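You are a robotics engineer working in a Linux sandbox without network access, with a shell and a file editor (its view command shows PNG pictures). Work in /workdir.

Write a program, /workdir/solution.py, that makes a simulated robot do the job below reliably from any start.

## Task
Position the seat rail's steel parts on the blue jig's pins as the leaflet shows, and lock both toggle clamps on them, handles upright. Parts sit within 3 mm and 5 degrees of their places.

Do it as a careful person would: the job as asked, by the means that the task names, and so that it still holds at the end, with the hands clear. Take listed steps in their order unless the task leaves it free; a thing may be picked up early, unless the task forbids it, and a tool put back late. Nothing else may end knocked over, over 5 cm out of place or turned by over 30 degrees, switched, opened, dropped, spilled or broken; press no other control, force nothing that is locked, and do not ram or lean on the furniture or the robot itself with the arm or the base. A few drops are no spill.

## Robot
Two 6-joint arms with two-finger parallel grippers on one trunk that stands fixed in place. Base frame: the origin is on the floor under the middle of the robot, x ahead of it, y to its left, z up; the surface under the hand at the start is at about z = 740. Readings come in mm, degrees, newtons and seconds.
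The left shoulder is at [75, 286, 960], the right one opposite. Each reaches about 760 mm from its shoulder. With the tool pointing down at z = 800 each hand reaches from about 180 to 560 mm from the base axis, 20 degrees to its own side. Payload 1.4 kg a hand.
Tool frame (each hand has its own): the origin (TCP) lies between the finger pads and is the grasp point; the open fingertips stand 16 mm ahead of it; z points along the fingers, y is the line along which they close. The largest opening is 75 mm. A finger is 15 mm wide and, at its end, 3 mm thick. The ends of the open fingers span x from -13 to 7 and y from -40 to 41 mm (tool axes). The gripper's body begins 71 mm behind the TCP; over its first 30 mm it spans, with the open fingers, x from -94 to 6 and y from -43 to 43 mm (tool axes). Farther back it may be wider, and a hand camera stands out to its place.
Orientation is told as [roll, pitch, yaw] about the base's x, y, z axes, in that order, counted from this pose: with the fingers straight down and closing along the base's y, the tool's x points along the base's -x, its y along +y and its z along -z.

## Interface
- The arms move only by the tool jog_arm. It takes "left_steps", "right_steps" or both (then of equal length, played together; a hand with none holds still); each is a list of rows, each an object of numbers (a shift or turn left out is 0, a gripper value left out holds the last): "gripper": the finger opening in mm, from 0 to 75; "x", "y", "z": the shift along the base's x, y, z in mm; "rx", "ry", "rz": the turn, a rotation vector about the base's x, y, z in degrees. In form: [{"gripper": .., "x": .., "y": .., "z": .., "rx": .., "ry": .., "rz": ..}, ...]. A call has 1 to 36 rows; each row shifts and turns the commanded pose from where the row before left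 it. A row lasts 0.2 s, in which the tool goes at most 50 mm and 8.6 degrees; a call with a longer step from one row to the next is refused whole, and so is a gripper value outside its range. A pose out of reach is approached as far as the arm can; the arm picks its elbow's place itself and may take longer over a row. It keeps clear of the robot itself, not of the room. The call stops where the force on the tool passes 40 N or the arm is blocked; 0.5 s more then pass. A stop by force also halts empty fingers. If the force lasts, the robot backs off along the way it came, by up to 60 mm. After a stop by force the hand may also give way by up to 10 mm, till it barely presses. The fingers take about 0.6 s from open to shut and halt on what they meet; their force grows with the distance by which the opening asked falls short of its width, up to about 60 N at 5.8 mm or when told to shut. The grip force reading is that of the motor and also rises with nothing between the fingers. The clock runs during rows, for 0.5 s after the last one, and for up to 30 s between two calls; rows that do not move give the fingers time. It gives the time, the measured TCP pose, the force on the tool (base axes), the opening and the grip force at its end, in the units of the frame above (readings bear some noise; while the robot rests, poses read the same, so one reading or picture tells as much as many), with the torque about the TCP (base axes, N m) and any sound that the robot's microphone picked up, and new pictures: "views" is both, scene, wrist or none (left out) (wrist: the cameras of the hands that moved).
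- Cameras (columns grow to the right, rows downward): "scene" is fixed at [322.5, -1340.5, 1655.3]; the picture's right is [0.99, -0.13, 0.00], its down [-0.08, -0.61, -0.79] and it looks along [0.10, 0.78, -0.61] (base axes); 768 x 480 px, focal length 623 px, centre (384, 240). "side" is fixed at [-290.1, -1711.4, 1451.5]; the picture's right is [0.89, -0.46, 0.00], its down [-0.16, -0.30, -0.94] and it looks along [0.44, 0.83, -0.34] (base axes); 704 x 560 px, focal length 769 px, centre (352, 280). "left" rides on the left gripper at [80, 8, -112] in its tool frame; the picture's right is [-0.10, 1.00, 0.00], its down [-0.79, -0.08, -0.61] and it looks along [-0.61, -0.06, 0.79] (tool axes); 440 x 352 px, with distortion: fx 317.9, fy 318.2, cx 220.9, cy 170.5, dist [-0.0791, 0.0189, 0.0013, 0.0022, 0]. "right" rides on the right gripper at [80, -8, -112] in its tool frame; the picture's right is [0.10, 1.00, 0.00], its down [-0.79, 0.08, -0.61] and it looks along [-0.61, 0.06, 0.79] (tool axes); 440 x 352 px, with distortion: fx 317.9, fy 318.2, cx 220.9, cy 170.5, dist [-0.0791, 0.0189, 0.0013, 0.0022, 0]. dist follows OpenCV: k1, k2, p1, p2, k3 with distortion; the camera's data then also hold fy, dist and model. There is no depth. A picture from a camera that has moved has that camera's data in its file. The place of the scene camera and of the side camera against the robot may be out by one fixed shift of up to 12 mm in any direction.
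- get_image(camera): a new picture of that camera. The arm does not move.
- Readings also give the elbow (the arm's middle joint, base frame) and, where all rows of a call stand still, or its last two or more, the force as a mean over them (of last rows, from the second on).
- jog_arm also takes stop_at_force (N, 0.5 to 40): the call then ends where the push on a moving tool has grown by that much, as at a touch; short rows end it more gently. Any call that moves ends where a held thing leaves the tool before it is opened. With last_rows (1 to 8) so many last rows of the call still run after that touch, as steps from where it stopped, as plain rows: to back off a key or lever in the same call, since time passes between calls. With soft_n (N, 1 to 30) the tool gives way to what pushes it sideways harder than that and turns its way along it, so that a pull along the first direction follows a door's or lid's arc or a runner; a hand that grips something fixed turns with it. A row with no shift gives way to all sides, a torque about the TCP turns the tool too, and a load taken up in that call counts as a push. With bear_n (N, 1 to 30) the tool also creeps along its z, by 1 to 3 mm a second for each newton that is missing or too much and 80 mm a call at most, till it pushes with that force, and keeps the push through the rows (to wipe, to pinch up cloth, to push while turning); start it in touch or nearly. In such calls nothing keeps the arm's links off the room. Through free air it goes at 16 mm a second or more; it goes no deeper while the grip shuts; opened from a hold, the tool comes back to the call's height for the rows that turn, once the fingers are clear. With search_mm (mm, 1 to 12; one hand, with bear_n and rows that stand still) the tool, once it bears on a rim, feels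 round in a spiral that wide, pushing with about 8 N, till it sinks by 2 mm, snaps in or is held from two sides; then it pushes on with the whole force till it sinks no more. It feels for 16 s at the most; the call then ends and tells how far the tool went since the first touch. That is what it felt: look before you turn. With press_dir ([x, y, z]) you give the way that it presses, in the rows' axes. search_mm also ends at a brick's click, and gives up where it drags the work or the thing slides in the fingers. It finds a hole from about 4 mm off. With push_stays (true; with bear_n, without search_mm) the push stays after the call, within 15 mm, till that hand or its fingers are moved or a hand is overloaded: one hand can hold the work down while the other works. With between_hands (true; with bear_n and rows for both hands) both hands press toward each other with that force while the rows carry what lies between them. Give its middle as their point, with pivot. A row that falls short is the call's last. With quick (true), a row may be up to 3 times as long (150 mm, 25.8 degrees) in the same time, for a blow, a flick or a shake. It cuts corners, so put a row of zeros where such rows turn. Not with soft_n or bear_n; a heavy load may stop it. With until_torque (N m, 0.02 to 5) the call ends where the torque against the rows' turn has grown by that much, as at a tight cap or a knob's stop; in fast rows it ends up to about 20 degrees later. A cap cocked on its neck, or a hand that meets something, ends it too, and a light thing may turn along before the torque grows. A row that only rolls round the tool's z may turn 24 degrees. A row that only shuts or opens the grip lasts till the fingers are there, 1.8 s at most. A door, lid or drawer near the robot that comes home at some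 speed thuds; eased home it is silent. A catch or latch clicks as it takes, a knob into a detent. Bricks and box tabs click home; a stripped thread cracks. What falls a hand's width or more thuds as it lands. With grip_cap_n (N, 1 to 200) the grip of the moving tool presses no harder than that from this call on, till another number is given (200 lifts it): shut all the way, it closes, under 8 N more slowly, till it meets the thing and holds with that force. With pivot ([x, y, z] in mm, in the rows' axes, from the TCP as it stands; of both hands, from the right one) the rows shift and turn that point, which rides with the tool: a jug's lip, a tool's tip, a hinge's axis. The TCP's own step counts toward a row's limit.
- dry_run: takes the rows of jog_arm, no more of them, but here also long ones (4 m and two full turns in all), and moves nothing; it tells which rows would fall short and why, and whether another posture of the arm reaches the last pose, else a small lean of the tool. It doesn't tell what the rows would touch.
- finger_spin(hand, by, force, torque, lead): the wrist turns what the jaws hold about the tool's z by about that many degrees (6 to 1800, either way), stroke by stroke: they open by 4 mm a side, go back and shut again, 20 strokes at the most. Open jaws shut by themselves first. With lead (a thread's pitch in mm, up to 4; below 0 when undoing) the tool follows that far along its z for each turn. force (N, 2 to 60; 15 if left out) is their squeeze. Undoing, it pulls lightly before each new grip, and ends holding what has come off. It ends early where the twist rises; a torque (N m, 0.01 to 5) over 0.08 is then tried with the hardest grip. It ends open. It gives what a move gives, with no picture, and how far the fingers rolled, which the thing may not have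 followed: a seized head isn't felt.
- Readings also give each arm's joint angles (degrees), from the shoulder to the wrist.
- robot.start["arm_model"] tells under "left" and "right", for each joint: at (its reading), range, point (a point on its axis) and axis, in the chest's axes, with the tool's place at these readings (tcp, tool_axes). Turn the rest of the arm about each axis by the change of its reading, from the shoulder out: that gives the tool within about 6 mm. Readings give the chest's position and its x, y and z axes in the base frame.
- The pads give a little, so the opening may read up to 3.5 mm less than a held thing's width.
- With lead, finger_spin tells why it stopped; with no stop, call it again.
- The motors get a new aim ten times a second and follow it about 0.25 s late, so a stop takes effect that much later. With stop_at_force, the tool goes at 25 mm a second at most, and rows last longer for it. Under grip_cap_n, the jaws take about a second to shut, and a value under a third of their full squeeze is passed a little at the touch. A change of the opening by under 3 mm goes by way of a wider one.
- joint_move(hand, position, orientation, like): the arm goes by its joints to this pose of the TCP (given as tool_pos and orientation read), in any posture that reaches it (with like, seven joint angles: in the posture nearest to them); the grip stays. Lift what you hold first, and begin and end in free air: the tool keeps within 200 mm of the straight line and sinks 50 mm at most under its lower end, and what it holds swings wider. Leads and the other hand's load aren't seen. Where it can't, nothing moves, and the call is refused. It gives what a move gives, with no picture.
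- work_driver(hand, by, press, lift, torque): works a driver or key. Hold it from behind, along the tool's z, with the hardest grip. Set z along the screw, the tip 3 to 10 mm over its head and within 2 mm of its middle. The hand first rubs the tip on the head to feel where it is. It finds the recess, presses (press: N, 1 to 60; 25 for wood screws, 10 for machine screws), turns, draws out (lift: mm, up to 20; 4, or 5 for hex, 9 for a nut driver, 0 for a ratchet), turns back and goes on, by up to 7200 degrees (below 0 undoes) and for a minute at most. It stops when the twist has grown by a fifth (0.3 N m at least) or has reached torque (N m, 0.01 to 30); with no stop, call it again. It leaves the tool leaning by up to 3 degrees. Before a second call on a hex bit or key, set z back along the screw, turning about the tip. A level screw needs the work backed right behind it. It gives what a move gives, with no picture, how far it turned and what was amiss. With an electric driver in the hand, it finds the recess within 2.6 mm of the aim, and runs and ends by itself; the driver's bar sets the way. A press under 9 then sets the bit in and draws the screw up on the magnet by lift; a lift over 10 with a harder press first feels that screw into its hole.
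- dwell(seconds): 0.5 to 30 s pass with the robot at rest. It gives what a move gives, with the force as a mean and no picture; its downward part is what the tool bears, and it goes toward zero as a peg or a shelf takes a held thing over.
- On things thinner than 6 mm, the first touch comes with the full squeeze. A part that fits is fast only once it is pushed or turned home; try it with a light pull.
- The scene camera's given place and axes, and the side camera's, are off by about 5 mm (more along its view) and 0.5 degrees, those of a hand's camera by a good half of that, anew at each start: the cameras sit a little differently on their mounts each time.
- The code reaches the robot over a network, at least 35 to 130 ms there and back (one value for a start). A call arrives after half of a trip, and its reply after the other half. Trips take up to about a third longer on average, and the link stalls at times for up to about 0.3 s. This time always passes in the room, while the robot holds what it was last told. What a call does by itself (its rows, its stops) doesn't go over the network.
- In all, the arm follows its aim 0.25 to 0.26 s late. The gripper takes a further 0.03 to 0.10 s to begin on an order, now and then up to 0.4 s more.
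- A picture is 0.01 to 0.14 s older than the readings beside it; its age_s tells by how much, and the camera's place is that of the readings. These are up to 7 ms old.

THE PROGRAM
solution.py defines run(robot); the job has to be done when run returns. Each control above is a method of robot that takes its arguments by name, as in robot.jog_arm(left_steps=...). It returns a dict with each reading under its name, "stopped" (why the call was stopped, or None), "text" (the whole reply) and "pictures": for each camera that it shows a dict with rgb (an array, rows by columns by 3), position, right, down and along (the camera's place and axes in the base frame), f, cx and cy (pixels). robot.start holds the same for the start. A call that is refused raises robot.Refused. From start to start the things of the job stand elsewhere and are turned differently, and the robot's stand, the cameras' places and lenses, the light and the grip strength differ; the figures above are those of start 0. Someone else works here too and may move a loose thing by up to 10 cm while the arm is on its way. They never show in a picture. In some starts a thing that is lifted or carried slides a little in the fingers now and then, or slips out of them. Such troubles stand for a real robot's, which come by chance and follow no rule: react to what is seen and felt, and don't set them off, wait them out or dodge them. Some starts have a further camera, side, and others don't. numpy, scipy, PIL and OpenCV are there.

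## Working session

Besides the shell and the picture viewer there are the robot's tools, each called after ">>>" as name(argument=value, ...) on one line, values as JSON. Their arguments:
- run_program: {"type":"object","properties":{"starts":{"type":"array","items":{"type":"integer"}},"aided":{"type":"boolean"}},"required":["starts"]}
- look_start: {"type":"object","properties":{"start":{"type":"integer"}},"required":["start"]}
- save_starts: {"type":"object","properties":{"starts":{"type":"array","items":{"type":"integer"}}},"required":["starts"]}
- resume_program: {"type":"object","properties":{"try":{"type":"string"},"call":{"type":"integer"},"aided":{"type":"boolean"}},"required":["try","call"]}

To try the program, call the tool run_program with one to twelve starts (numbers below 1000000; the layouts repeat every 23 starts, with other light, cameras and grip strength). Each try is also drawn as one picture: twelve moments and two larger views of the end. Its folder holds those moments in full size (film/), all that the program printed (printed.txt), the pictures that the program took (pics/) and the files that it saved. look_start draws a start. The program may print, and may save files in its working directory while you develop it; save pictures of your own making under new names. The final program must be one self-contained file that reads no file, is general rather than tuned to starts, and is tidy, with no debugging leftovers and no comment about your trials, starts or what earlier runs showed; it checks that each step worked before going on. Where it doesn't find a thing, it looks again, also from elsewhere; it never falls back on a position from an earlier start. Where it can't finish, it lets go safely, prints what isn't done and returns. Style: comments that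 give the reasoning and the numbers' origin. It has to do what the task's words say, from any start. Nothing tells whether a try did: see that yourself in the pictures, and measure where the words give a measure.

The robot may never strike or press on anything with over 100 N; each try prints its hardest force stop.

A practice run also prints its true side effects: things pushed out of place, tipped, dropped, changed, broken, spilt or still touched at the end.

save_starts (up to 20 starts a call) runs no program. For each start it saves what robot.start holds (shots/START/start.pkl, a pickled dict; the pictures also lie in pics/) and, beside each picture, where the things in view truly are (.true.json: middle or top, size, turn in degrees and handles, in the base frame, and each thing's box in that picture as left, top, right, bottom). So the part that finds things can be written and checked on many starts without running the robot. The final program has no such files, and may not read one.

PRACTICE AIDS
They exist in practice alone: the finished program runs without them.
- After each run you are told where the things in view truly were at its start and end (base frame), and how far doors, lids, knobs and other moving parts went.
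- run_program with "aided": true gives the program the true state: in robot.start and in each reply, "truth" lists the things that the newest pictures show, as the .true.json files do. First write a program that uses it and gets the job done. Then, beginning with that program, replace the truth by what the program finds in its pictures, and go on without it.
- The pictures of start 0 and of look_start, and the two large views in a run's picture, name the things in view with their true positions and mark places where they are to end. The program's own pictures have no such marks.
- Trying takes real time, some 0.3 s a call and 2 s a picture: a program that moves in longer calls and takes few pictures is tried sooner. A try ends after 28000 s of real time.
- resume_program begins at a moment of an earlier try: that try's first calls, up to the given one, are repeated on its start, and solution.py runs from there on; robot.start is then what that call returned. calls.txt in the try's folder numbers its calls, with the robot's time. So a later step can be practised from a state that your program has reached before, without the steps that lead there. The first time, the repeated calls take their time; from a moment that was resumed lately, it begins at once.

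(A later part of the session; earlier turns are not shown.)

```bash
cd /workdir; cat src/p4*.py src/p5*.py
```

```text
# ---------------------------------------------------------------------------- vision

class View:
    """One picture: its lens, its edges and colours, and a mask of what the robot hides."""

    def __init__(self, camera, picture):
        self.camera, self.rgb = camera, picture["rgb"]
        self.focal = np.array([picture["f"], picture.get("fy", picture["f"])])
        self.centre = np.array([picture["cx"], picture["cy"]])
        self.dist = np.array(picture.get("dist", np.zeros(5)), float)
        self.size = np.array(self.rgb.shape[1::-1])
        self.mask = np.zeros(self.rgb.shape[:2], np.uint8)
        # In logarithms, brightness, greenness and redness don't depend on exposure or colour cast.
        smooth = cv2.GaussianBlur(self.rgb.astype(np.float32), (0, 0), 0.6)
        r, g, b = cv2.split(np.log(smooth + 3 + 0.2 * float(np.median(smooth))))
        self.tones = cv2.merge([(r + g + b) / 3, 2 * g - r - b, 1.2 * (r - b)])
        self.edge_maps = {}

    def project(self, points):
        """Pixels for points in the camera's frame."""
        depth, (k1, k2, p1, p2, _) = np.maximum(points[..., 2], 5.0), self.dist
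        x, y = points[..., 0] / depth, points[..., 1] / depth
        r2 = np.minimum(x * x + y * y, 2.0)
        scale = 1 + r2 * (k1 + k2 * r2) + 2 * (p2 * x + p1 * y)
        return np.stack([(x * scale + p2 * r2) * self.focal[0] + self.centre[0], (y * scale + p1 * r2) * self.focal[1] + self.centre[1]], -1)

    def rays(self, pixels):
        K = np.array([[self.focal[0], 0, self.centre[0]], [0, self.focal[1], self.centre[1]], [0, 0, 1]])
        x = cv2.undistortPoints(np.array(pixels, float).reshape(-1, 1, 2), K, self.dist).reshape(-1, 2)
        return np.c_[x, np.ones(len(x))]

    def sample(self, image, pixels):
        """An image's values at pixels; 0 outside it."""
        x, y = (np.floor(pixels[..., i] + 0.5).astype(int) for i in (0, 1))
        return image.take(y * self.size[0] + x, mode="clip") * ((x >= 0) & (x < self.size[0]) & (y >= 0) & (y < self.size[1]))

    def shows(self, points):
        """Whether points in the camera's frame fall on the free part of the picture."""
        return (self.sample(self.mask == 0, self.project(points))) & (points[..., 2] > 20)

    def outline(self, body, T, margin):
        """The pixels that a body at T covers, widened by a margin."""
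        image = np.zeros_like(self.mask)
        for V in body.solids:
            V = carry(T, V)
            # Points between the corners cut the solid off in front of the lens and follow its distortion.
            V = np.vstack([V + (np.roll(V, k, 0) - V) * t for k in (1, 2, 4) for t in np.linspace(0, 1, 9)])
            pixels = np.clip(self.project(V[V[:, 2] > 20]), -5000, 5000)
            if len(pixels) > 2:
                cv2.fillConvexPoly(image, cv2.convexHull(np.rint(pixels).astype(np.int32)), 1)
        return cv2.dilate(image, np.ones((2 * margin + 1,) * 2, np.uint8))

    def cover(self, cloud):
        """Mask balls in the camera's frame."""
        cloud = cloud[cloud[:, 2] > cloud[:, 3] + 20]
        for (u, v), radius in zip(self.project(cloud[:, :3]), self.focal[0] * (cloud[:, 3] + 8) / cloud[:, 2]):
            cv2.circle(self.mask, (int(u), int(v)), int(radius), 1, -1)

    def colours(self, table):
        """Maps (0 to 1) of the things' colours, told apart from the greener half of these pixels of the table."""
        tones = self.tones[tuple(np.rint(table).astype(int).clip(0, self.size - 1).T[::-1])]
        light, green, red = cv2.split(self.tones - np.median(tones[tones[:, 1] >= np.median(tones[:, 1])], axis=0))
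        # Each threshold lies between the values measured on the table and on the thing.
        grey, yellow, dark = ((v / width).clip(0, 1) for v, width in ((-green - 0.12, 0.06), (red - 0.35, 0.15), (-light - 0.2, 0.2)))
        return {"steel": grey * (1 - yellow), "dark": np.maximum(grey, 0.6 * dark) * (1 - yellow), "yellow": yellow,
                "blue": grey * ((-red - 0.07) / 0.05).clip(0, 1), "white": grey * ((light - 0.3) / 0.1).clip(0, 1),
                "bare": (1 - grey) * (1 - yellow)}

    def edge_support(self, pixels, normals, blur):
        """How much of an edge across each normal lies near each pixel, less what is usual around it."""
        if blur not in self.edge_maps:
            gx, gy = (cv2.Sobel(self.tones, cv2.CV_32F, *order) / 8 for order in ((1, 0), (0, 1)))
            xx, xy, yy = (sum(cv2.split(product)) for product in (gx * gx, gx * gy, gy * gy))
            steep = [np.sqrt(np.abs(math.cos(a) ** 2 * xx + math.sin(2 * a) * xy + math.sin(a) ** 2 * yy))
                     for a in np.arange(12) * np.pi / 12]
            maps = []
            for k in range(12):
                edge = np.maximum(steep[k] - 1.5 * steep[k - 6] - 0.005, 0) * (self.mask == 0)
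                edge = cv2.GaussianBlur(edge / (edge + 0.04), (0, 0), blur)
                maps.append(np.pad((edge - 0.7 * cv2.blur(edge, (21, 21))) * (self.mask == 0), 1))
            self.edge_maps[blur] = np.array(maps)
        k = np.rint(np.arctan2(normals[..., 1], normals[..., 0]) * 12 / np.pi).astype(int) % 12
        x, y = (np.clip(pixels[..., i] + 1.5, 0, self.size[i] + 1).astype(int) for i in (0, 1))
        return self.edge_maps[blur][k, y, x]

    def nearest_edges(self, pixels, normals, reach):
        """The distance along each normal to the best edge within reach, and its clearness (0 to 1)."""
        steps = np.arange(-reach - 1, reach + 1.1, 0.5)
        line = pixels[:, None] + steps[:, None] * normals[:, None]
        beside = normals[:, None, ::-1] * (1.2, -1.2)
        tones = sum(cv2.remap(self.tones, (line + s * beside).astype(np.float32), None, cv2.INTER_CUBIC,
                              borderMode=cv2.BORDER_REPLICATE) for s in (-1, 0, 1))
        slope = np.linalg.norm(tones[:, 2:] - tones[:, :-2], axis=2) / 3 * self.sample(self.mask == 0, line[:, 1:-1])
        before, at, after, steps = slope[:, :-2], slope[:, 1:-1], slope[:, 2:], steps[2:-2]
        peak = (at >= before) & (at > after) & (before > 0) & (after > 0) & (at > 0.012)
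        merit = peak * at / (at + 0.06) * np.exp(-0.5 * (steps / (0.8 * reach)) ** 2)
        best = np.arange(len(merit)), merit.argmax(1)
        before, at, after = before[best], at[best], after[best]
        offset = steps[best[1]] + 0.25 * (before - after) / np.minimum(before - 2 * at + after, -1e-6)
        return offset * peak[best], at ** 2 / (at ** 2 + 0.04 ** 2) * peak[best]


class Trace:
    """The samples of a thing's wire that a view shows when the thing is at T in the camera's frame."""

    def __init__(self, view, kind, T, blockers=()):
        wire, points = kind.wire, carry(T, kind.wire.points)
        to_eye = unit(inv(T)[:3, 3] - wire.points)
        a, b = (to_eye * wire.n1).sum(1), (to_eye * wire.n2).sum(1)
        facing = np.where(wire.sort == Wire.ROUND, a * b < 0, np.maximum(a, b) > 0.03)
        k = np.flatnonzero(facing & view.shows(points))
        span = wire.span[k] * np.linalg.norm(view.project(points[k] + wire.ways[k] @ T[:3, :3].T) - view.project(points[k]), axis=1)
        thin = max(1, int(2.5 / span.mean())) if len(k) else 1
        k, span = k[::thin], span[::thin] * thin
        self.share = thin * len(k) / max(facing.sum(), 1)  # how much of it isn't hidden by other things
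        for body, S in [(kind.body, T), *blockers]:
            if len(k):
                clear = ~body.hides(inv(S)[:3, 3], carry(inv(S) @ T, wire.probes[k]))
                k, span, self.share = k[clear], span[clear], self.share * (1 if S is T else clear.mean())
        self.view, self.points, self.ways = view, wire.points[k], wire.ways[k]
        # An outline or a hole counts fully for each 4 pixels; a fold is rounded and often faint.
        self.weight = np.minimum(span / 4, 1) * np.where((a * b < 0)[k] | (wire.sort[k] == Wire.DRAWN), 1.0, 0.35)

    def at(self, T):
        """Pixels, edge normals, and how the pixels move with a twist of the thing."""
        P = carry(T, self.points)
        pixels = self.view.project(P)
        normals = unit(self.view.project(P + 0.1 * self.ways @ T[:3, :3].T) - pixels)[:, ::-1] * (-1, 1)
        G = np.concatenate([np.broadcast_to(np.eye(2), (len(P), 2, 2)), -P[:, :2, None] / P[:, 2:, None]], axis=2)
        G = (G * self.view.focal[:, None] / P[:, 2:, None]) @ T[:3, :3]
        return pixels, normals, np.concatenate([G, np.radians(np.cross(self.points[:, None], G))], axis=2)


class Fit:
    """A wire drawn onto the picture's edges, from a start pose and against a prior (pose, covariance)."""

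    def __init__(self, view, kind, start, prior, covariance, blockers=()):
        self.pose, self.score, self.quality, self.surprise, self.share, self.good = start, 0.0, 0.0, 0.0, 0.0, False
        stiffness = np.linalg.inv(covariance)
        for reaches in ((4, 3, 3), (2, 2, 1.5)):
            trace = Trace(view, kind, self.pose, blockers)
            if trace.weight.sum() < 4:
                return
            for reach in reaches:
                pixels, normals, motion = trace.at(self.pose)
                offset, clearness = view.nearest_edges(pixels, normals, reach)
                J = np.einsum("ni,nij->nj", normals, motion)
                # An edge is placed to half a pixel; ones far off the wire belong to something else.
                weight = trace.weight * clearness / (1 + (offset / (0.3 * reach)) ** 2) ** 2 / 0.5 ** 2
                self.information = J.T @ (J * weight[:, None])
                pull = J.T @ (weight * offset) - stiffness @ untwist(inv(prior) @ self.pose)
                self.pose = self.pose @ twist(np.linalg.solve(self.information + stiffness, pull))
        error = untwist(inv(prior) @ self.pose)
        self.surprise, self.share = error @ stiffness @ error, trace.share
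        self.score = trace.weight @ (clearness * np.exp(-0.5 * (offset / 0.7) ** 2))
        self.quality = self.score / trace.weight.sum()
        # True fits have edges along 55 to 85 % of the wire, false ones along less than 45 %.
        self.good = self.quality > 0.45 and self.surprise < 40


def match(view, kind, T, covariance, blockers=()):
    """The best fit of a thing within the uncertainty of its pose T in the camera; None if it is out of view."""
    trace = Trace(view, kind, T, blockers)
    if trace.weight.sum() < 6:
        return None
    few = slice(None, None, len(trace.weight) // 250 + 1)
    pixels, normals, motion, weight = (v[few] for v in (*trace.at(T), trace.weight))
    # Search along the independent ways in which the uncertainty moves the wire in the picture.
    root = np.linalg.cholesky(covariance)
    squares, ways = np.linalg.eigh(np.einsum("nij,nik->jk", motion @ root, motion @ root) / len(pixels))
    spread, ways = np.sqrt(np.maximum(squares, 1e-9)), root @ ways
    moves = (motion @ ways).reshape(-1, 6).T.astype(np.float32)
    tries = RANDOM.normal(0, 1.2, (int(np.clip(6 * np.prod(np.maximum(2 * spread, 1)), 40, 6000)), 6)) * (spread > 0.7)
    tries[0] = 0
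    for blur, stride in ((2.0, 3.0), (2.0, 2.0), (1.0, 1.2), (1.0, 0.7)):
        moved = pixels.astype(np.float32) + (tries.astype(np.float32) @ moves).reshape(len(tries), -1, 2)
        merit = view.edge_support(moved, normals, blur) @ weight / weight.sum() - 0.002 * (tries ** 2).sum(1)
        leaders, tries = [], tries[np.argsort(-merit)[:300]]
        while len(tries) and len(leaders) < 10:
            leaders.append(tries[0])
            tries = tries[np.linalg.norm((tries - tries[0]) * spread, axis=1) > 3]
        tries = np.repeat(leaders, 40, axis=0) + RANDOM.normal(0, 1, (40 * len(leaders), 6)) * np.minimum(stride / spread, 0.5)
        tries[::40] = leaders
    starts = [T @ twist(ways @ z) for z in leaders[:2]] + ([T] if spread.max() < 6 else [])
    return max((Fit(view, kind, start, T, covariance, blockers) for start in starts), key=lambda fit: fit.score - 0.3 * fit.surprise)


def propose(view, C, kind, marked, bare):
    """Poses on the table where a kind covers its colour and has bare table round it. C is the camera's pose."""
    _, blobs = cv2.connectedComponents((marked > 0.5).astype(np.uint8))
    rows, columns = np.nonzero(blobs)
    if len(rows) < 10:
        return []
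    size = np.bincount(blobs.ravel())[blobs[rows, columns]]
    chance = np.where(size < 8, 1e-9, size ** -0.6)  # a small blob gets its share of the seeds too
    rays = view.rays(np.c_[columns, rows][RANDOM.choice(len(rows), 2000, p=chance / chance.sum())]) @ C[:3, :3].T
    middle = kind.marks.mean(0) * (1, 1, 0)
    spots = C[:3, 3] + rays * (TABLE_Z + kind.marks[:, 2].mean() - C[2, 3]) / np.minimum(rays[:, 2:], -0.05)
    tries, points = np.c_[spots[:, :2], RANDOM.uniform(0, 360, len(spots))], np.vstack([kind.marks, kind.fringe]) - middle
    flat, period, reach = points[:, 0] + 1j * points[:, 1], 360 / len(kind.turns), kind.body.radius
    for stride in (1.0, 0.5, 0.25, 0.12):
        laid = (tries[:, :1] + 1j * tries[:, 1:2]) + flat * np.exp(1j * np.radians(tries[:, 2:]))
        pixels = view.project(carry(inv(C), np.stack([laid.real, laid.imag, np.broadcast_to(points[:, 2] + TABLE_Z, laid.shape)], 2)))
        merit = view.sample(marked, pixels[:, :len(kind.marks)]).mean(1) * view.sample(bare, pixels[:, len(kind.marks):]).mean(1)
        leaders = []
        while len(leaders) < 16 and merit.max() > 0.1:
            best = tries[merit.argmax()]
            leaders.append((best, merit.max()))
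            turn = np.abs((tries[:, 2] - best[2] + period / 2) % period - period / 2)
            merit[(np.linalg.norm(tries[:, :2] - best[:2], axis=1) < 0.5 * reach) & (turn < 30)] = 0
        if not leaders:
            return []
        noise = RANDOM.normal(0, stride, (40 * len(leaders), 3)) * (0.15 * reach, 0.15 * reach, 12)
        noise[::40] = 0
        tries = np.repeat([best for best, _ in leaders], 40, axis=0) + noise
    return [lying(*best) @ shift(*-middle) for best, merit in leaders if merit > max(0.3, 0.65 * leaders[0][1])]


class Fingers:
    """The outlines of the fingers that the hand camera sees, as a thing to be fitted."""

    body = Body([box(0, 1, 0, 1, -300, -299)])  # the outlines are never hidden

    def __init__(self, hand, gap):
        tip = [(6.7, 2.4, 15), (6.4, 4.25, 6), (6.2, 6.0, -3), (6.0, 7.55, -10)]
        curves = []
        for side, flank, far in ((-1, (12.0, 17.3, 21.85), (-49.7, 2.2, -30)), (1, (12.25, 17.7, 22.15), (-51.8, 3.1, -30))):
            lines = [tip + [(6.26 + 0.028 * z, y, z) for y, z in zip(flank, (-20, -32, -42))],
                     [(6.7, 0.8, 16.2), (6.7, 1.8, 16.2)], [(-7.75, -0.44, 15), far]]
            if side < 0:  # this finger carries the rack
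                lines += [[(7, -8, -61.75), (7, -27, -61.75)], [(7, -32.5, -61), (7, -32.5, -69)]]
            else:
                lines += [[(-1, 23.5, -60.3), (-25, 23.5, -60.3)]]
            curves += [((np.array(line) + (0, gap / 2, 0)) * (1, side * SIDE[hand], 1), np.array([1.0, 0, 0])) for line in lines]
        self.wire = Wire(self.body, curves, 1.2)


# ---------------------------------------------------------------------------- belief

class Thing:
    """A thing of the job. Its pose is that of its parent (the room, a hand or the jig), then
    its pivot, then an uncertain twist, then the rest."""

    def __init__(self, kind):
        self.kind, self.parent, self.pivot, self.rest = kind, None, np.eye(4), np.eye(4)
        self.known = False  # found, and not missed since
        self.sightings = 0  # plain views of it since it was found
        self.grip = None  # how it was last taken
        self.tried = []  # the hands and grips that were tried on it where it lies
        self.fit = None  # its good fit in the newest picture, if there was one


class Belief:
    """A Kalman filter over the errors of the arms and cameras and the poses of the things."""

    # An arm's errors: the zeros of its joints, their yield to gravity, and a twist each at the
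    # shoulder and the tool. Usual values (for the right arm) and spreads are from calibrating
    # both arms on the jig; the spreads have room to spare.
    ARM_USUAL = np.r_[[0.0] * 6, 0.4, 0.15, 0.6, -0.55, 0, -0.3, -3.4, -0.12, -1.14, 0, 0.5, 0.5, -2.3, 0.14, -0.25, 0.3]
    ARM_SPREAD = np.r_[1, 1, 1, 3, 3, 3, [0.3] * 4, 10, 4, 3, 0.25, 0.25, 0.05, [1.0] * 3, [0.2] * 3]
    BACKLASH = 0.08  # of joint 1, which no weight holds to one side
    # What this model leaves; it is a new error after some 25 degrees of travel.
    DRIFT, DRIFT_TRAVEL = np.array([0.6, 0.6, 0.6, 0.15, 0.15, 0.15]), 25.0
    HAND_CAMERA = np.array([2.5, 2.5, 3.0, 0.3, 0.3, 0.3])
    ROOM_CAMERA = np.array([9.0, 9.0, 10.0, 0.5, 0.5, 0.5])

    def __init__(self, joints):
        self.x, self.P, self.slots = np.zeros(0), np.zeros((0, 0)), {}
        self.q, self.mounts, self.play = dict(joints), dict(MOUNT), dict.fromkeys(HANDS, 0.0)
        for hand in HANDS:
            self.renew((hand, "arm"), self.ARM_SPREAD)
            self.renew((hand, "drift"), self.DRIFT)
            self.renew((hand, "camera"), self.HAND_CAMERA)

    def renew(self, key, sigmas):
        """Forget all about one block of unknowns."""
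        if key not in self.slots:
            self.slots[key] = np.arange(len(sigmas)) + len(self.x)
            self.x, self.P = np.pad(self.x, (0, len(sigmas))), np.pad(self.P, (0, len(sigmas)))
        k = self.slots[key]
        self.x[k], self.P[k], self.P[:, k] = 0, 0, 0
        self.P[k, k] = np.square(sigmas)

    def loosen(self, key, sigmas):
        self.P[self.slots[key], self.slots[key]] += np.square(sigmas)

    def put(self, thing, T, sigmas, parent=None, pivot=None):
        """Begin anew with a thing at T in its parent's frame."""
        thing.parent, thing.pivot, thing.known = parent, T if pivot is None else pivot, True
        thing.rest = inv(thing.pivot) @ T
        self.renew(thing, sigmas)

    def add_camera(self, camera, picture):
        U, _, Vt = np.linalg.svd(np.c_[picture["right"], picture["down"], picture["along"]])
        self.mounts[camera] = pose(U @ Vt, picture["position"])
        self.renew((camera, "camera"), self.ROOM_CAMERA)

    def moved(self, hand, q):
        k, kept = self.slots[hand, "drift"], math.exp(-np.linalg.norm(q - self.q[hand]) / self.DRIFT_TRAVEL)
        self.play[hand] = np.clip(self.play[hand] + q[0] - self.q[hand][0], -self.BACKLASH, self.BACKLASH)
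        self.q[hand] = q
        self.x[k] *= kept
        self.P[k] *= kept
        self.P[:, k] *= kept
        self.loosen((hand, "drift"), self.DRIFT * math.sqrt(1 - kept ** 2))

    def tool(self, hand, q=None):
        """Where the fingers truly are when the motors read q."""
        q, e = self.q[hand] if q is None else q, self.ARM_USUAL + self.x[self.slots[hand, "arm"]]
        true = q + e[:6] + np.concatenate([[-self.play[hand]], e[6:10] * (levers(q) - (1.2, 1, 0.2, 0)), [0]])
        s = SIDE[hand]
        mirror, shoulder = np.array([1, s, 1, s, 1, s]), shift(60, -300 * s, 960)
        return (shoulder @ twist(e[10:16] * mirror) @ inv(shoulder) @ forward(hand, true)
                @ twist(e[16:] * mirror + self.x[self.slots[hand, "drift"]]))

    def joints(self, hand, T):
        """What the motors have to read for the fingers to be at T truly."""
        wanted = inverse(hand, T)
        q = wanted - self.x[self.slots[hand, "arm"][:6]]
        for _ in range(2 if leeway(q) > -8 else 0):
            q = q + wanted - inverse(hand, self.tool(hand, q))
        return q

    def camera(self, name):
        mount = self.mounts[name] @ twist(self.x[self.slots[name, "camera"]])
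        return self.tool(name) @ mount if name in HANDS else mount

    def place(self, thing):
        """The pose in the room of a thing, or of a hand by its name."""
        if thing is None or thing in HANDS:
            return np.eye(4) if thing is None else self.tool(thing)
        return self.place(thing.parent) @ thing.pivot @ twist(self.x[self.slots[thing]]) @ thing.rest

    def unknowns(self, thing):
        if thing is None or thing in HANDS:
            return [] if thing is None else [(thing, "arm"), (thing, "drift")]
        return [thing] + self.unknowns(thing.parent)

    def seen_from(self, camera, thing):
        """A thing's pose in a camera's frame, and how it twists with each unknown."""
        ends = [set(self.unknowns(camera if camera in HANDS else None)), set(self.unknowns(thing))]
        T, J = inv(self.camera(camera)) @ self.place(thing), np.zeros((6, len(self.x)))
        for key in (ends[0] ^ ends[1]) | {(camera, "camera")}:
            for i in self.slots[key]:
                self.x[i] += 0.01
                J[:, i] = untwist(inv(self.camera(camera) @ T) @ self.place(thing)) / 0.01
                self.x[i] -= 0.01
        return T, J

    def sight(self, view, thing, kind, blockers=(), doubt=None):
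        """Fit a thing about where it is believed to be, or within a further doubt; None if it is out of view."""
        T, J = self.seen_from(view.camera, thing)
        # A fit is never better than the wire model: 0.2 mm across the view, 0.3 % of the distance along it.
        line = T[:3, :3].T @ carry(T, kind.wire.points.mean(0))
        floor = np.diag([0.2] * 3 + [0.1] * 3) ** 2
        floor[:3, :3] += np.outer(line, line) * 0.003 ** 2
        extra = 0 if doubt is None else J[:, self.slots[thing]] * np.square(doubt) @ J[:, self.slots[thing]].T
        fit = match(view, kind, T, J @ self.P @ J.T + floor + extra, blockers)
        if fit is not None:
            fit.floor, fit.doubt = floor, doubt
        return fit

    def learn(self, camera, thing, fit):
        """The filter's update from a fit."""
        if fit.doubt is not None:
            self.loosen(thing, fit.doubt)
        T, J = self.seen_from(camera, thing)
        S, error = J @ self.P @ J.T + fit.floor, untwist(inv(T) @ fit.pose)
        gain = self.P @ J.T @ np.linalg.inv(S)
        self.x += gain @ error
        if np.abs(error[3:]).max() > 1:  # so large a step isn't linear; make up for it
            aim = fit.pose @ twist(-fit.floor @ np.linalg.solve(S, error))
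            T, J = self.seen_from(camera, thing)
            S = J @ self.P @ J.T + fit.floor
            gain = self.P @ J.T @ np.linalg.inv(S)
            self.x += gain @ untwist(inv(T) @ aim)
        self.P -= gain @ (S - np.linalg.inv(np.linalg.inv(S) + fit.information)) @ gain.T
        self.P = (self.P + self.P.T) / 2
```

```bash
cd /workdir; cat dev/hooks.py dev/wraps.py dev/replay.py dev/lg dev/ed.py; cat tmp/r.py
```

```text
# ======================================================================= DEV HOOKS
import pickle as _pk, time as _tm, os as _os, traceback as _tb, io as _io, sys as _sys
np.set_printoptions(precision=1, suppress=True, linewidth=200)
_NAMES = {'deep rail channel': CHANNEL, 'shallow closing panel': PANEL, 'dark bulkhead': BULKHEAD, 'weld nut': NUT, 'seat bracket': SEAT, 'belt bracket': BELT}
class _D: calls = 0; clock = 0; truth = []; depth = 0; job = None; pics = 0; log = None; t0 = _tm.time(); last = None; force = {}
def _log(*a):
    if _D.log is None: _D.log = open('dev.txt', 'w')
    print(f"[{_D.calls:4d} {_D.clock:6.0f}s]" + '  ' * _D.depth, *a, file=_D.log, flush=True)
class _Robot:
    def __init__(s, r): s.r = r; s.start = r.start; s.Refused = r.Refused
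    def __getattr__(s, n):
        f = getattr(s.r, n)
        def g(**k):
            rep = f(**k); _D.calls += 1; _D.clock = rep.get('clock', _D.clock); _D.last = rep
            if n == 'get_image':
                t = rep.get('truth'); _D.truth = (t.get('things', []) if isinstance(t, dict) else t) or []
            if n != 'get_image' and (rep.get('stopped') or any(w in rep['text'] for w in ('reach', 'short', 'sound', 'heard', 'thud', 'click'))):
                _log('!!', rep.get('stopped'), '|', ' / '.join(l for l in rep['text'].split('\n') if not l.startswith(('left', 'right', 'chest', 'clock')))[:400])
            return rep
        return g
def _desc(a):
    if isinstance(a, Thing): return a.kind.name
    if isinstance(a, Kind): return a.name
    if isinstance(a, str): return a
    if isinstance(a, Place): return f"{'jig' if a.jig else 'table'}{a.pose[:3,3]}@{math.degrees(math.atan2(a.pose[1,0],a.pose[0,0])):.0f}"
    if isinstance(a, Grip): return f"grip(w{a.width} pitch{-math.degrees(math.asin(a.pose[2,0])):.0f}" + ('' if np.allclose(a.pose, a.coming) else f" askew{untwist(inv(a.pose)@a.coming)[3:].round()} way{a.way}") + ')'
    if isinstance(a, (int, float)): return f"{a:.1f}"
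    return ''
def _wrap(cls, name, after=None):
    f = getattr(cls, name)
    def g(s, *a, **k):
        if not after: _log(name, *filter(None, map(_desc, a)))
        _D.depth += 1; c = _tm.process_time(); n = _D.calls
        try: r = f(s, *a, **k)
        except Setback as e:
            _D.depth -= 1; _log(name, 'SETBACK', e); raise
        _D.depth -= 1
        if after: _log(name, after(s, r, *a, **k), f"({_D.calls-n} calls, cpu {_tm.process_time()-c:.1f})")
        return r
    setattr(cls, name, g)
def _cl(room, c):
    return f" angle {room.angle(c, CLAMP_AXLES[room.clamps.index(c)]):.1f} true {[t['now'] for t in _D.truth if t['name'].endswith('clamp')]}"
def _err(room, part):
    T = room.place(part); c = [t for t in _D.truth if _NAMES.get(t['name']) is part.kind]
    if not c: return ''
    pts = carry(T, np.vstack(part.kind.body.solids)); m = carry(T, part.kind.body.middle)
    t = min(c, key=lambda t: np.linalg.norm(m - t['centre'])); per = 360 / len(part.kind.turns)
    dy = (math.degrees(math.atan2(T[1, 0], T[0, 0])) - (t['yaw'] - 90) + per / 2) % per - per / 2
    return f" e{m - t['centre']} {dy:.0f}d tilt{math.degrees(math.acos(min(1,T[2,2]))):.0f}/{t['tilt']}"
def _after_look(room, view, camera, doubts={}):
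    k = 2 if camera in HANDS else 1
    im = (255 * (view.rgb / 255.) ** 0.7).astype(np.uint8); im[view.mask > 0] = im[view.mask > 0] * 0.8
    im = cv2.resize(im, None, fx=k, fy=k, interpolation=cv2.INTER_CUBIC); out = []
    for th in [room.jig, room.leaflet] + room.clamps + room.parts:
        if not th.known: continue
        T = inv(room.belief.camera(camera)) @ room.place(th); tr = Trace(view, th.kind, T, room.blockers(camera, th))
        if len(tr.points):
            for u in (tr.at(T)[0] + .5) * k - .5: cv2.circle(im, tuple(np.rint(u * 16).astype(int)), 10, (255, 0, 0) if th.fit else (0, 255, 255), -1, cv2.LINE_AA, 4)
        if th.fit and (th.parent in HANDS or th in doubts or th is room.jig or (th in room.parts and th.parent is None and th.sightings < 2 and th.fit.share > .6)):
            out.append(f"{th.kind.name[:5]}{'*' if th.parent in HANDS else ''} q{th.fit.quality:.2f} sh{th.fit.share:.1f} s{th.fit.surprise:.0f}{'D' if th.fit.doubt is not None else ''}" + (_err(room, th) if th in room.parts else _cl(room, th) if th in room.clamps else ''))
        elif th in doubts: out.append(f"{th.kind.name[:5]} NOFIT")
    _os.makedirs('ov', exist_ok=True); cv2.imwrite(f'ov/{_D.calls:04d}.jpg', im[..., ::-1], [1, 88])
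    _save(f'ov/{_D.calls:04d}.pkl', dict(before=_D.before, picture=_D.last['pictures'][camera], camera=camera, truth=_D.truth, doubts=[(([room.jig, room.leaflet] + room.clamps + room.parts).index(t), d) for t, d in doubts.items()]))
    return f"{camera}: " + '; '.join(out) + (f" missing {[t.kind.name[:4] for t in room.missing()]}" if room.missing() else '')
_G = {k: v for k, v in globals().items() if isinstance(v, Kind)}
_CLS = {k: v for k, v in globals().items() if isinstance(v, type) and k[0] != '_'}
class _P(_pk.Pickler):
    def persistent_id(s, o):
        if isinstance(o, Kind): return next(k for k, v in _G.items() if v is o)
        if isinstance(o, _Robot): return 'robot'
        if isinstance(o, type) and _CLS.get(o.__name__) is o: return 'class ' + o.__name__
        if isinstance(o, View) and not hasattr(o, '_keep'): return 'none'
class _U(_pk.Unpickler):
    def persistent_load(s, i): return s.robot if i == 'robot' else None if i == 'none' else _CLS[i[6:]] if i.startswith('class ') else _G[i]
def _dumps(o):
    b = _io.BytesIO(); _P(b).dump(o); return b.getvalue()
def _loads(b, robot):
    u = _U(_io.BytesIO(b)); u.robot = robot; return u.load()
def _save(fn, o): open(fn, 'wb').write(_pk.dumps(o))
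_look = Room.look
def _look2(s, *a, **k):
    _D.before = _dumps(_D.job); return _look(s, *a, **k)
Room.look = _look2
_wrap(Room, 'look', _after_look)
exec(open('/workdir/dev/wraps.py').read())
def _lenses(job, robot):
    job.room.lenses = {h: View(h, _pk.loads(open('/workdir/tmp/lens.pkl', 'rb').read())[h]) for h in HANDS}
    for v in job.room.lenses.values(): v.mask[300:] = 1; v.mask[200:, :110] = 1; v.mask[200:, 330:] = 1
_run, _Job = run, Job
def run(robot):
    global Job
    robot = _Robot(robot); _os.makedirs('ov', exist_ok=True)
    if RESUME:
        d = _pk.load(open(f'/workdir/runs/{RESUME[0]}/ov/{RESUME[1]:04d}.pkl', 'rb')); _D.calls = RESUME[1] - 1
        job = _loads(d['before'], robot); _lenses(job, robot)
    else: job = _Job(robot)
    _D.job = job; Job = lambda r: job; work = job.work
    def work2():
        try: work()
        except Exception: _log(_tb.format_exc()); print(_tb.format_exc()[-500:]); raise
    _Job.work = lambda s: work2()
    _run(robot)
    print(f"END calls {_D.calls} clock {_D.clock:.0f} cpu {_tm.process_time():.0f} real {_tm.time() - _D.t0:.0f}")
for _n in ('survey', 'pick', 'put', 'back_off', 'look_at', 'lock'): _wrap(Job, _n)
_wrap(Job, 'travel', lambda s, r, hand, goal, gap=None: f"{hand} {s.belief.tool(hand)[:3,3]} q{goal.round()} off{s.arms[hand].q-goal}")
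_wrap(Job, 'settle', lambda s, r, hand, aim, spots, tol, free=True: f"tol {tol} miss {np.array(s.miss(hand,aim,spots))} sag{s.arms[hand].sag}")
_wrap(Job, 'press', lambda s, r, hand, aim, spots, tol: f"tol {tol} miss {np.array(s.miss(hand,aim,spots))}")
_wrap(Job, 'slide', lambda s, r, hand, aim: f"miss {untwist(inv(aim)@s.belief.tool(hand))} F{np.array(_D.last[hand+'_wrist_force'])}")
_wrap(Arm, 'nudge', lambda s, r, goal, shake=False: f"{'shake ' if shake else ''}off {s.q-goal} dp {forward(s.hand,s.q)[:3,3]-forward(s.hand,goal)[:3,3]} F{np.array(_D.last[s.hand+'_wrist_force'])}")
_wrap(Arm, 'grip', lambda s, r, gap: f"{gap} -> {s.gap} {_D.last[s.hand+'_gripper_force']}N")
_wrap(Planner, 'next_move', lambda s, r, parts: f"{s.room.place(r[1])[:3,3]} -> " + ' '.join(map(_desc, r)))
_wrap(Job, 'seated', lambda s, r, part, hand, place: f"{r} {part.kind.name} {untwist(inv(s.planner.pose_of(place)) @ s.room.place(part))}")
_route = Space.route
def _route2(s, goal, cloud, margin):
    r = _route(s, goal, cloud, margin)
    if r is None: _log('ROUTE None', margin); _save(f'ov/route{_D.calls:04d}.pkl', dict(before=_dumps(_D.job), hand=s.hand, goal=goal, cloud=cloud, margin=margin))
    return r
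Space.route = _route2
# load the Job as it was before a picture:  job,d = state('011_start3',106)
exec(open('/workdir/dev/env.py').read())
RESUME=None
_h=open('/workdir/dev/hooks.py').read()
exec(_h[:_h.index('_look = Room.look')]); exec(_h[_h.index('def _lenses'):_h.index('def run(robot)')])
class Stub:
    def __init__(s,d): s.d=d
    def get_image(s,camera): return {'pictures':{camera:s.d['picture']}}
def state(run,call):
    d=pickle.load(open(f'/workdir/runs/{run}/ov/{call:04d}.pkl','rb')); r=Stub(d); job=_loads(d['before'],r); _lenses(job,r); _D.truth=d['truth']
    room=job.room; things=[room.jig,room.leaflet]+room.clamps+room.parts; d['doubts']={things[i]:x for i,x in d['doubts']}
    return job,d
#!/bin/bash
# lg RUN FROM TO [exclude regex]
awk -v a=${2:-0} -v b=${3:-99999} '{ if (match($0,/^\[ *[0-9]+/)) n=substr($0,2,RLENGTH-1)+0; if (n>=a && n<=b) print }' /workdir/runs/$1/dev.txt | grep -v -E "${4:-nudge|travel|look_at|survey|slide|settle}" | sed -E 's/ \([0-9]+ calls, cpu [0-9]\.[0-9]\)//; s/sag\[.*//; s/ +/ /g; s/\[ /[/g; s/\. / /g; s/ [0-9]+s\]/]/' | cut -c1-${W:-170}
import glob as _g
def _file(text):
    fs=[f for f in sorted(_g.glob('/workdir/src/p*.py')) if text in open(f).read()]
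    if len(fs)!=1: print('EDIT FAILED',len(fs),repr(text[:90])); return None
    return fs[0]
def sub(old, new):
    fn=_file(old)
    if fn:
        s=open(fn).read()
        if s.count(old)!=1: print('EDIT AMBIGUOUS',repr(old[:90])); return
        open(fn,'w').write(s.replace(old,new))
def between(a, b, new):
    fn=_file(a)
    if fn:
        s=open(fn).read(); i=s.index(a); j=s.find(b,i) if b else len(s)
        if j<0 or s.count(a)!=1: print('EDIT END FAILED',repr(a[:60]),repr(b)); return
        open(fn,'w').write(s[:i]+new+s[j:])
exec(open('/workdir/dev/replay.py').read())
d=pickle.load(open('/workdir/runs/014_start5/ov/route0047.pkl','rb')); job=_loads(d['before'],None); sp=Space(job.room,d['hand'],plan=False)
q0=job.belief.q[d['hand']]; print(q0,d['goal'],sp.gaps(q0,d['cloud']),sp.gaps(d['goal'],d['cloud']))
print(job.belief.tool(d['hand'])[:3,3],job.belief.tool(d['hand'],d['goal'])[:3,3])
for k in range(4):
    t=time.time(); r=sp.route(d['goal'],d['cloud'],18); print(r and np.round(r),time.time()-t)
for q in (q0,d['goal']):
  for h in (0,10,20,35,60,80,130):
    qq=inverse(d['hand'],shift(z=h)@forward(d['hand'],q)); print(h,leeway(qq).round(),sp.gaps(qq.clip(JOINT_MIN,JOINT_MAX),d['cloud']))
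```

```bash
cd /workdir; for s in 11 16 17 15 10; do echo "== $s"; grep -n -E "SETBACK|!!" runs/019_start$s/dev.txt | sed -E 's/ +/ /g' | cut -c1-150 | awk 'NR<=22'; done; cat runs/019_start11/printed.txt | tail -8
```

```text
== 11
33:[ 28 114s] pick SETBACK the channel isn't where it was
41:[ 30 120s] pick SETBACK the channel isn't where it was
320:[ 217 810s] put SETBACK the panel doesn't go down
== 16
106:[ 82 329s] put SETBACK the channel doesn't go down
140:[ 106 402s] put SETBACK the channel doesn't go down
437:[ 308 1104s] settle SETBACK the left arm won't come to rest at its aim
438:[ 308 1104s] pick SETBACK the left arm won't come to rest at its aim
520:[ 362 1285s] pick SETBACK the belt bracket isn't where it was
== 17
171:[ 122 456s] put SETBACK the bulkhead sits in the fingers otherwise than planned
== 15
43:[ 37 160s] settle SETBACK the right arm won't come to rest at its aim
44:[ 37 160s] pick SETBACK the right arm won't come to rest at its aim
185:[ 131 504s] !! None | 
193:[ 137 522s] !! None | 
197:[ 139 531s] settle SETBACK the right arm won't come to rest at its aim
198:[ 139 531s] pick SETBACK the right arm won't come to rest at its aim
216:[ 151 560s] !! None | 
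218:[ 152 561s] !! None | 
220:[ 153 562s] !! None | 
222:[ 153 562s] settle SETBACK the right arm won't come to rest at its aim
223:[ 153 562s] pick SETBACK the right arm won't come to rest at its aim
234:[ 159 576s] !! None | 
240:[ 163 584s] !! None | 
242:[ 164 585s] !! None | 
244:[ 165 586s] !! None | 
246:[ 165 586s] settle SETBACK the right arm won't come to rest at its aim
247:[ 165 586s] pick SETBACK the right arm won't come to rest at its aim
258:[ 171 598s] !! None | 
264:[ 175 607s] !! None | 
266:[ 176 607s] !! None | 
268:[ 177 608s] !! None | 
270:[ 177 608s] settle SETBACK the right arm won't come to rest at its aim
== 10
153:[ 107 408s] !! None | 
257:[ 179 651s] !! None | 
310:[ 217 788s] !! stopped in row 6 (right hand): the held thing left the tool; the commanded pose is now the measured one | stopped in row 6 (right h
311:[ 217 788s] slide SETBACK stopped in row 6 (right hand): the held thing left the tool; the commanded pose is now the measured one
312:[ 217 788s] pick SETBACK stopped in row 6 (right hand): the held thing left the tool; the commanded pose is now the measured one
337:[ 235 848s] !! stopped in row 6 (right hand): the held thing left the tool; the commanded pose is now the measured one | stopped in row 6 (right h
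338:[ 235 848s] slide SETBACK stopped in row 6 (right hand): the held thing left the tool; the commanded pose is now the measured one
339:[ 235 848s] pick SETBACK stopped in row 6 (right hand): the held thing left the tool; the commanded pose is now the measured one
361:[ 250 892s] !! stopped in row 6 (right hand): the held thing left the tool; the commanded pose is now the measured one | stopped in row 6 (right h
362:[ 250 892s] slide SETBACK stopped in row 6 (right hand): the held thing left the tool; the commanded pose is now the measured one
363:[ 250 892s] pick SETBACK stopped in row 6 (right hand): the held thing left the tool; the commanded pose is now the measured one
385:[ 265 927s] !! stopped in row 6 (right hand): the held thing left the tool; the commanded pose is now the measured one | stopped in row 6 (right h
386:[ 265 927s] slide SETBACK stopped in row 6 (right hand): the held thing left the tool; the commanded pose is now the measured one
387:[ 265 927s] pick SETBACK stopped in row 6 (right hand): the held thing left the tool; the commanded pose is now the measured one
409:[ 280 970s] settle SETBACK the right arm won't come to rest at its aim
410:[ 280 970s] pick SETBACK the right arm won't come to rest at its aim
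430:[ 293 999s] !! stopped in row 6 (right hand): the held thing left the tool; the commanded pose is now the measured one | stopped in row 6 (right h
431:[ 293 999s] slide SETBACK stopped in row 6 (right hand): the held thing left the tool; the commanded pose is now the measured one
432:[ 293 999s] pick SETBACK stopped in row 6 (right hand): the held thing left the tool; the commanded pose is now the measured one
454:[ 308 1038s] !! stopped in row 6 (right hand): the held thing left the tool; the commanded pose is now the measured one | stopped in row 6 (right 
455:[ 308 1038s] slide SETBACK stopped in row 6 (right hand): the held thing left the tool; the commanded pose is now the measured one
456:[ 308 1038s] pick SETBACK stopped in row 6 (right hand): the held thing left the tool; the commanded pose is now the measured one
Trying again: the channel isn't where it was
Trying again: the channel isn't where it was
Trying again: the panel doesn't go down
All parts are on their pins and both clamps are locked.
END calls 411 clock 1390 cpu 276 real 2411
```

```bash
cd /workdir; W=200 dev/lg 019_start15 25 45 'zzz'; echo; W=200 dev/lg 019_start15 118 154 'zzz'
```

```text
[25] travel right [237.7 -384.3 1042.5] q[-25 -9 98 86 90 0.] off[0 0.3 0.1 -0.3 0.1 0.3]
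[26] travel left [254.1 244.5 956.4] q[3 -11 121 78 60 -99.] off[-0 -0.2 -0.2 0.1 0.3 0.5]
[27] look left: jig q0.74 sh0.8 s2
[27] next_move [314.2 54.5 740.1] -> 1.0 channel right grip(w-43 pitch-0) jig[0 0 34.]@0
[27] pick channel right grip(w-43 pitch-0)
[28] travel left [237.3 383.1 1043.6] q[-25 -9 98 86 90 0.] off[-0.1 0.3 -0 0 0 0 ]
[28] look_at right channel 115.8
[29] travel right [312.2 36.6 864.6] q[58 45 67 64 88 -30.] off[-0.1 -0.3 1 -0.5 -0.3 -0.3]
[30] look right: jig q0.91 sh0.0 s0; chann q0.75 sh0.7 s6 e[-1.8 -4.5 -0 ] -0d tilt0/0
[31] travel right [313.7 52.2 800.6] q[58 53 68 56 88 -29.] off[-0.1 -0.2 0.3 0.2 -0.2 0 ]
[32] look right: 
[33] nudge shake off [-0 0.6 -0.5 0.2 -0 -0.1] dp [0.6 0.3 -2.3] F[1.1 1.8 -0.3]
[33] settle tol 2.0 miss [0.6 -2.2] 
[34] slide miss [3.1 0.8 1 -0.1 0.2 -0 ] F[-1.4 -0.5 0 ]
[35] nudge shake off [-0.1 -0.6 0.9 -0.3 -0.2 -0 ] dp [-0.7 -1.9 0.7] F[-1.3 -1 -0.3]
[36] nudge shake off [-0 0.2 0.3 -0.1 0 -0 ] dp [-0.7 -1.6 -2.5] F[-0.2 0.3 -0.2]
[37] nudge shake off [-0.1 -0.3 1.1 -0.7 -0.1 0 ] dp [-0.9 -2.4 -2.2] F[-0.1 -1.1 0.2]
[37] settle SETBACK the right arm won't come to rest at its aim
[37] pick SETBACK the right arm won't come to rest at its aim
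[37] back_off
[38] nudge off [-0.1 0.1 0.4 -0.4 -0.1 -0.1] dp [-0.2 -1.3 -2.6] F[1 -0.3 -1 ]
[39] nudge off [0.1 0.1 0.2 -0.4 -0 -0 ] dp [-0.4 0.5 -1.5] F[-0.5 -1.2 0.1]
[40] nudge off [-0.1 0.1 0.2 -0 -0.1 0 ] dp [-0.4 -1.5 -1.6] F[-0.9 -1.2 -0.4]
[41] nudge off [-0.1 0.3 -0.5 0.4 -0.1 0 ] dp [0.5 0.2 -0.4] F[0.4 1.3 -0.6]
[41] survey
[41] next_move [314.1 54.5 740 ] -> 3.0 channel right grip(w-43 pitch-0) jig[0 0 34.]@0
[41] pick channel right grip(w-43 pitch-0)
[41] look_at right channel 115.8
[42] travel right [312 38.9 865.6] q[57 45 66 65 88 -30.] off[0.1 0.1 0 0.1 -0.1 -0.1]
[43] look right: jig q0.78 sh0.0 s2; chann q0.75 sh0.7 s1 e[-1.9 -4.5 -0.1] -0d tilt0/0
[44] travel right [313.7 48.7 798.6] q[58 53 68 56 88 -29.] off[-0.2 -0.6 1.7 -0.6 -0.2 -0.2]
[45] look right: 

[118] nudge shake off [-0.2 0.4 0.3 -0 -0 0.1] dp [-2 -1.8 -4.6] F[1.8 0 -0.7]
[119] nudge shake off [-0 0.1 0.2 0 -0.1 -0.1] dp [-1.3 -0.4 -1.2] F[-1 0 -1.6]
[120] nudge shake off [0.1 -0.5 0.4 -0.2 0.1 -0.1] dp [0.1 0.7 2.6] F[-0.6 -0.3 -0.5]
[120] settle tol 1.1 miss [0.6 2.6] 
[121] nudge shake off [0.1 0.3 -0.7 0.4 -0.1 0.1] dp [1 1.1 1 ] F[1.9 1.6 -0.5]
[121] press tol 3.5 miss [1.6 1 ]
[122] nudge shake off [-0.1 0.5 -0.4 0.1 0.1 -0 ] dp [0.9 -0.5 -2 ] F[3 0.9 -0.8]
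[122] press tol 3.5 miss [0.6 -1.9]
[123] nudge shake off [0 -0.2 -0.1 0.2 0 0 ] dp [0.2 0.1 1.9] F[-1.6 -0.6 -0.5]
[124] nudge shake off [0.1 -0.1 -0.6 0.6 0.1 0.1] dp [0.8 0.5 3.1] F[0.7 0.1 0.1]
[124] press tol 1.0 miss [1 0.2]
[125] grip 8.6 -> 8.1 0.1N
[126] slide miss [-1.3 0.7 0.1 -0 -0.1 -0.1] F[-0.1 -0.3 -0.6]
[126] look_at right bulkhead 110.0
[127] travel right [430.3 -153.5 878.4] q[23 22 101 35 96 22.] off[-0.2 0.2 0 0.1 -0.2 0.1]
[128] look right: jig q0.69 sh0.3 s1; bulkh q0.68 sh0.6 s0 e[-2.3 -4.5 -0.6] -0d tilt0/0
[128] seated True bulkhead [0 0 0 0 0 0.]
[128] survey
[128] next_move [231.2 20.1 740 ] -> 10.7 nut right grip(w19 pitch30) jig[0 45 37.2]@0
[128] pick nut right grip(w19 pitch30)
[128] look_at right nut 99.6
[129] travel right [267.2 -26.3 828.2] q[48 20 117 33 59 -78.] off[-0 -0.4 0.3 -0.5 0.3 0.1]
[130] look right: nut q0.76 sh1.0 s1 e[-1.8 -4.9 -0.2] 1d tilt0/0
[131] !! None | 
[131] travel right [238.1 8.5 796.4] q[56 25 118 22 60 -68.] off[-0.5 -0.6 0.5 0.5 0.2 -0.5]
[132] look right: 
[133] nudge shake off [0.4 0.6 0.7 -0.7 0.6 0.6] dp [-3 -2.9 -6.2] F[-0.4 -1.3 -0.7]
[134] nudge shake off [0.4 0.3 0.5 -0.4 0.3 0.4] dp [-3.2 -2 -4 ] F[-0.3 0.2 -0.4]
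[135] nudge shake off [0.1 -0.1 0.2 -0.3 0.1 0.3] dp [-0.5 0.2 0.1] F[-0.5 0.6 0.3]
[135] settle tol 2.0 miss [1.5 -0 ] 
[136] slide miss [1.3 1.4 0.8 -0.3 0.2 0.4] F[-0.1 -0.4 -1.1]
[137] !! None | 
[137] nudge shake off [0.1 -1.6 0 1.4 0.1 0.1] dp [-0.5 -0.5 8.6] F[-0.2 0.2 1.4]
[138] nudge shake off [-0.5 0.2 -0.7 0.8 -0.7 -0.9] dp [2.3 1.2 1.7] F[-0.6 -0.3 0.3]
[139] nudge shake off [-0.6 0.4 -0.8 0.8 -0.8 -1.1] dp [2.7 0.8 0.5] F[1.2 0.9 -0.8]
[139] settle SETBACK the right arm won't come to rest at its aim
[139] pick SETBACK the right arm won't come to rest at its aim
[139] back_off
[140] nudge off [-0.4 0.2 -0.5 0.6 -0.3 -0.6] dp [2 -0.2 0.4] F[-0.5 1.2 -0.6]
[141] nudge off [-0.5 0.2 -0.4 0.9 -0.5 -0.9] dp [1.4 -1.8 -0 ] F[-0.8 -0.1 -1.4]
[142] nudge off [-0.5 -0 -0.2 0.5 -0.6 -0.9] dp [1.4 -0.6 1.1] F[-0.4 0.6 -0.2]
[143] nudge off [-0.7 0.1 -0.4 0.1 -0.8 -0.8] dp [3.4 1.2 1.8] F[0.7 0.3 0.2]
[143] survey
[143] next_move [231.2 20.1 740.1] -> 12.7 nut right grip(w19 pitch30) jig[0 45 37.2]@0
[143] pick nut right grip(w19 pitch30)
[143] look_at right nut 99.6
[144] travel right [266.9 -26.5 826.4] q[48 20 117 33 59 -78.] off[-0.6 0.2 -0.2 0.3 -0.6 -1.1]
[145] look right: nut q0.74 sh1.0 s2 e[-1.8 -4.9 -0.1] 1d tilt0/0
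[146] travel right [239.9 11.2 795.8] q[56 26 118 22 60 -68.] off[-0.7 0.2 -0.4 0.9 -0.7 -1.3]
[147] look right: 
[148] nudge shake off [-0.7 0.1 -0.1 0.3 -0.7 -1.1] dp [2.5 -1.2 0.1] F[0.7 1.1 -0.8]
[149] nudge shake off [-0.1 -0.1 -0.3 0.4 -0.2 -0.3] dp [0.9 0.9 1.6] F[0.3 -0.1 -0.1]
[149] settle tol 2.0 miss [1.3 1.6] 
[150] slide miss [0.6 1.6 -0.2 -0.3 -0.2 -0 ] F[-0.6 -1.1 0 ]
[151] !! None | 
[151] nudge shake off [-0.1 -1.7 -0.3 2.3 -0.3 -0.2] dp [-1 -1.4 9.8] F[-0.2 -0.1 0.9]
[152] !! None | 
[152] nudge shake off [-0.1 -1.5 -0.2 2.1 -0.3 -0.2] dp [-1.2 -1.2 9 ] F[0.3 -0.8 1.3]
[153] !! None | 
[153] nudge shake off [-0.1 -1.5 -0.4 2 -0.3 -0.3] dp [-0.6 -0.5 9.1] F[-0.4 0 2.2]
[153] settle SETBACK the right arm won't come to rest at its aim
[153] pick SETBACK the right arm won't come to rest at its aim
[153] back_off
[154] nudge off [-0 -0.2 0.4 -0.8 -0.1 0 ] dp [0.4 1 0.2] F[0.3 0.1 0.3]
```

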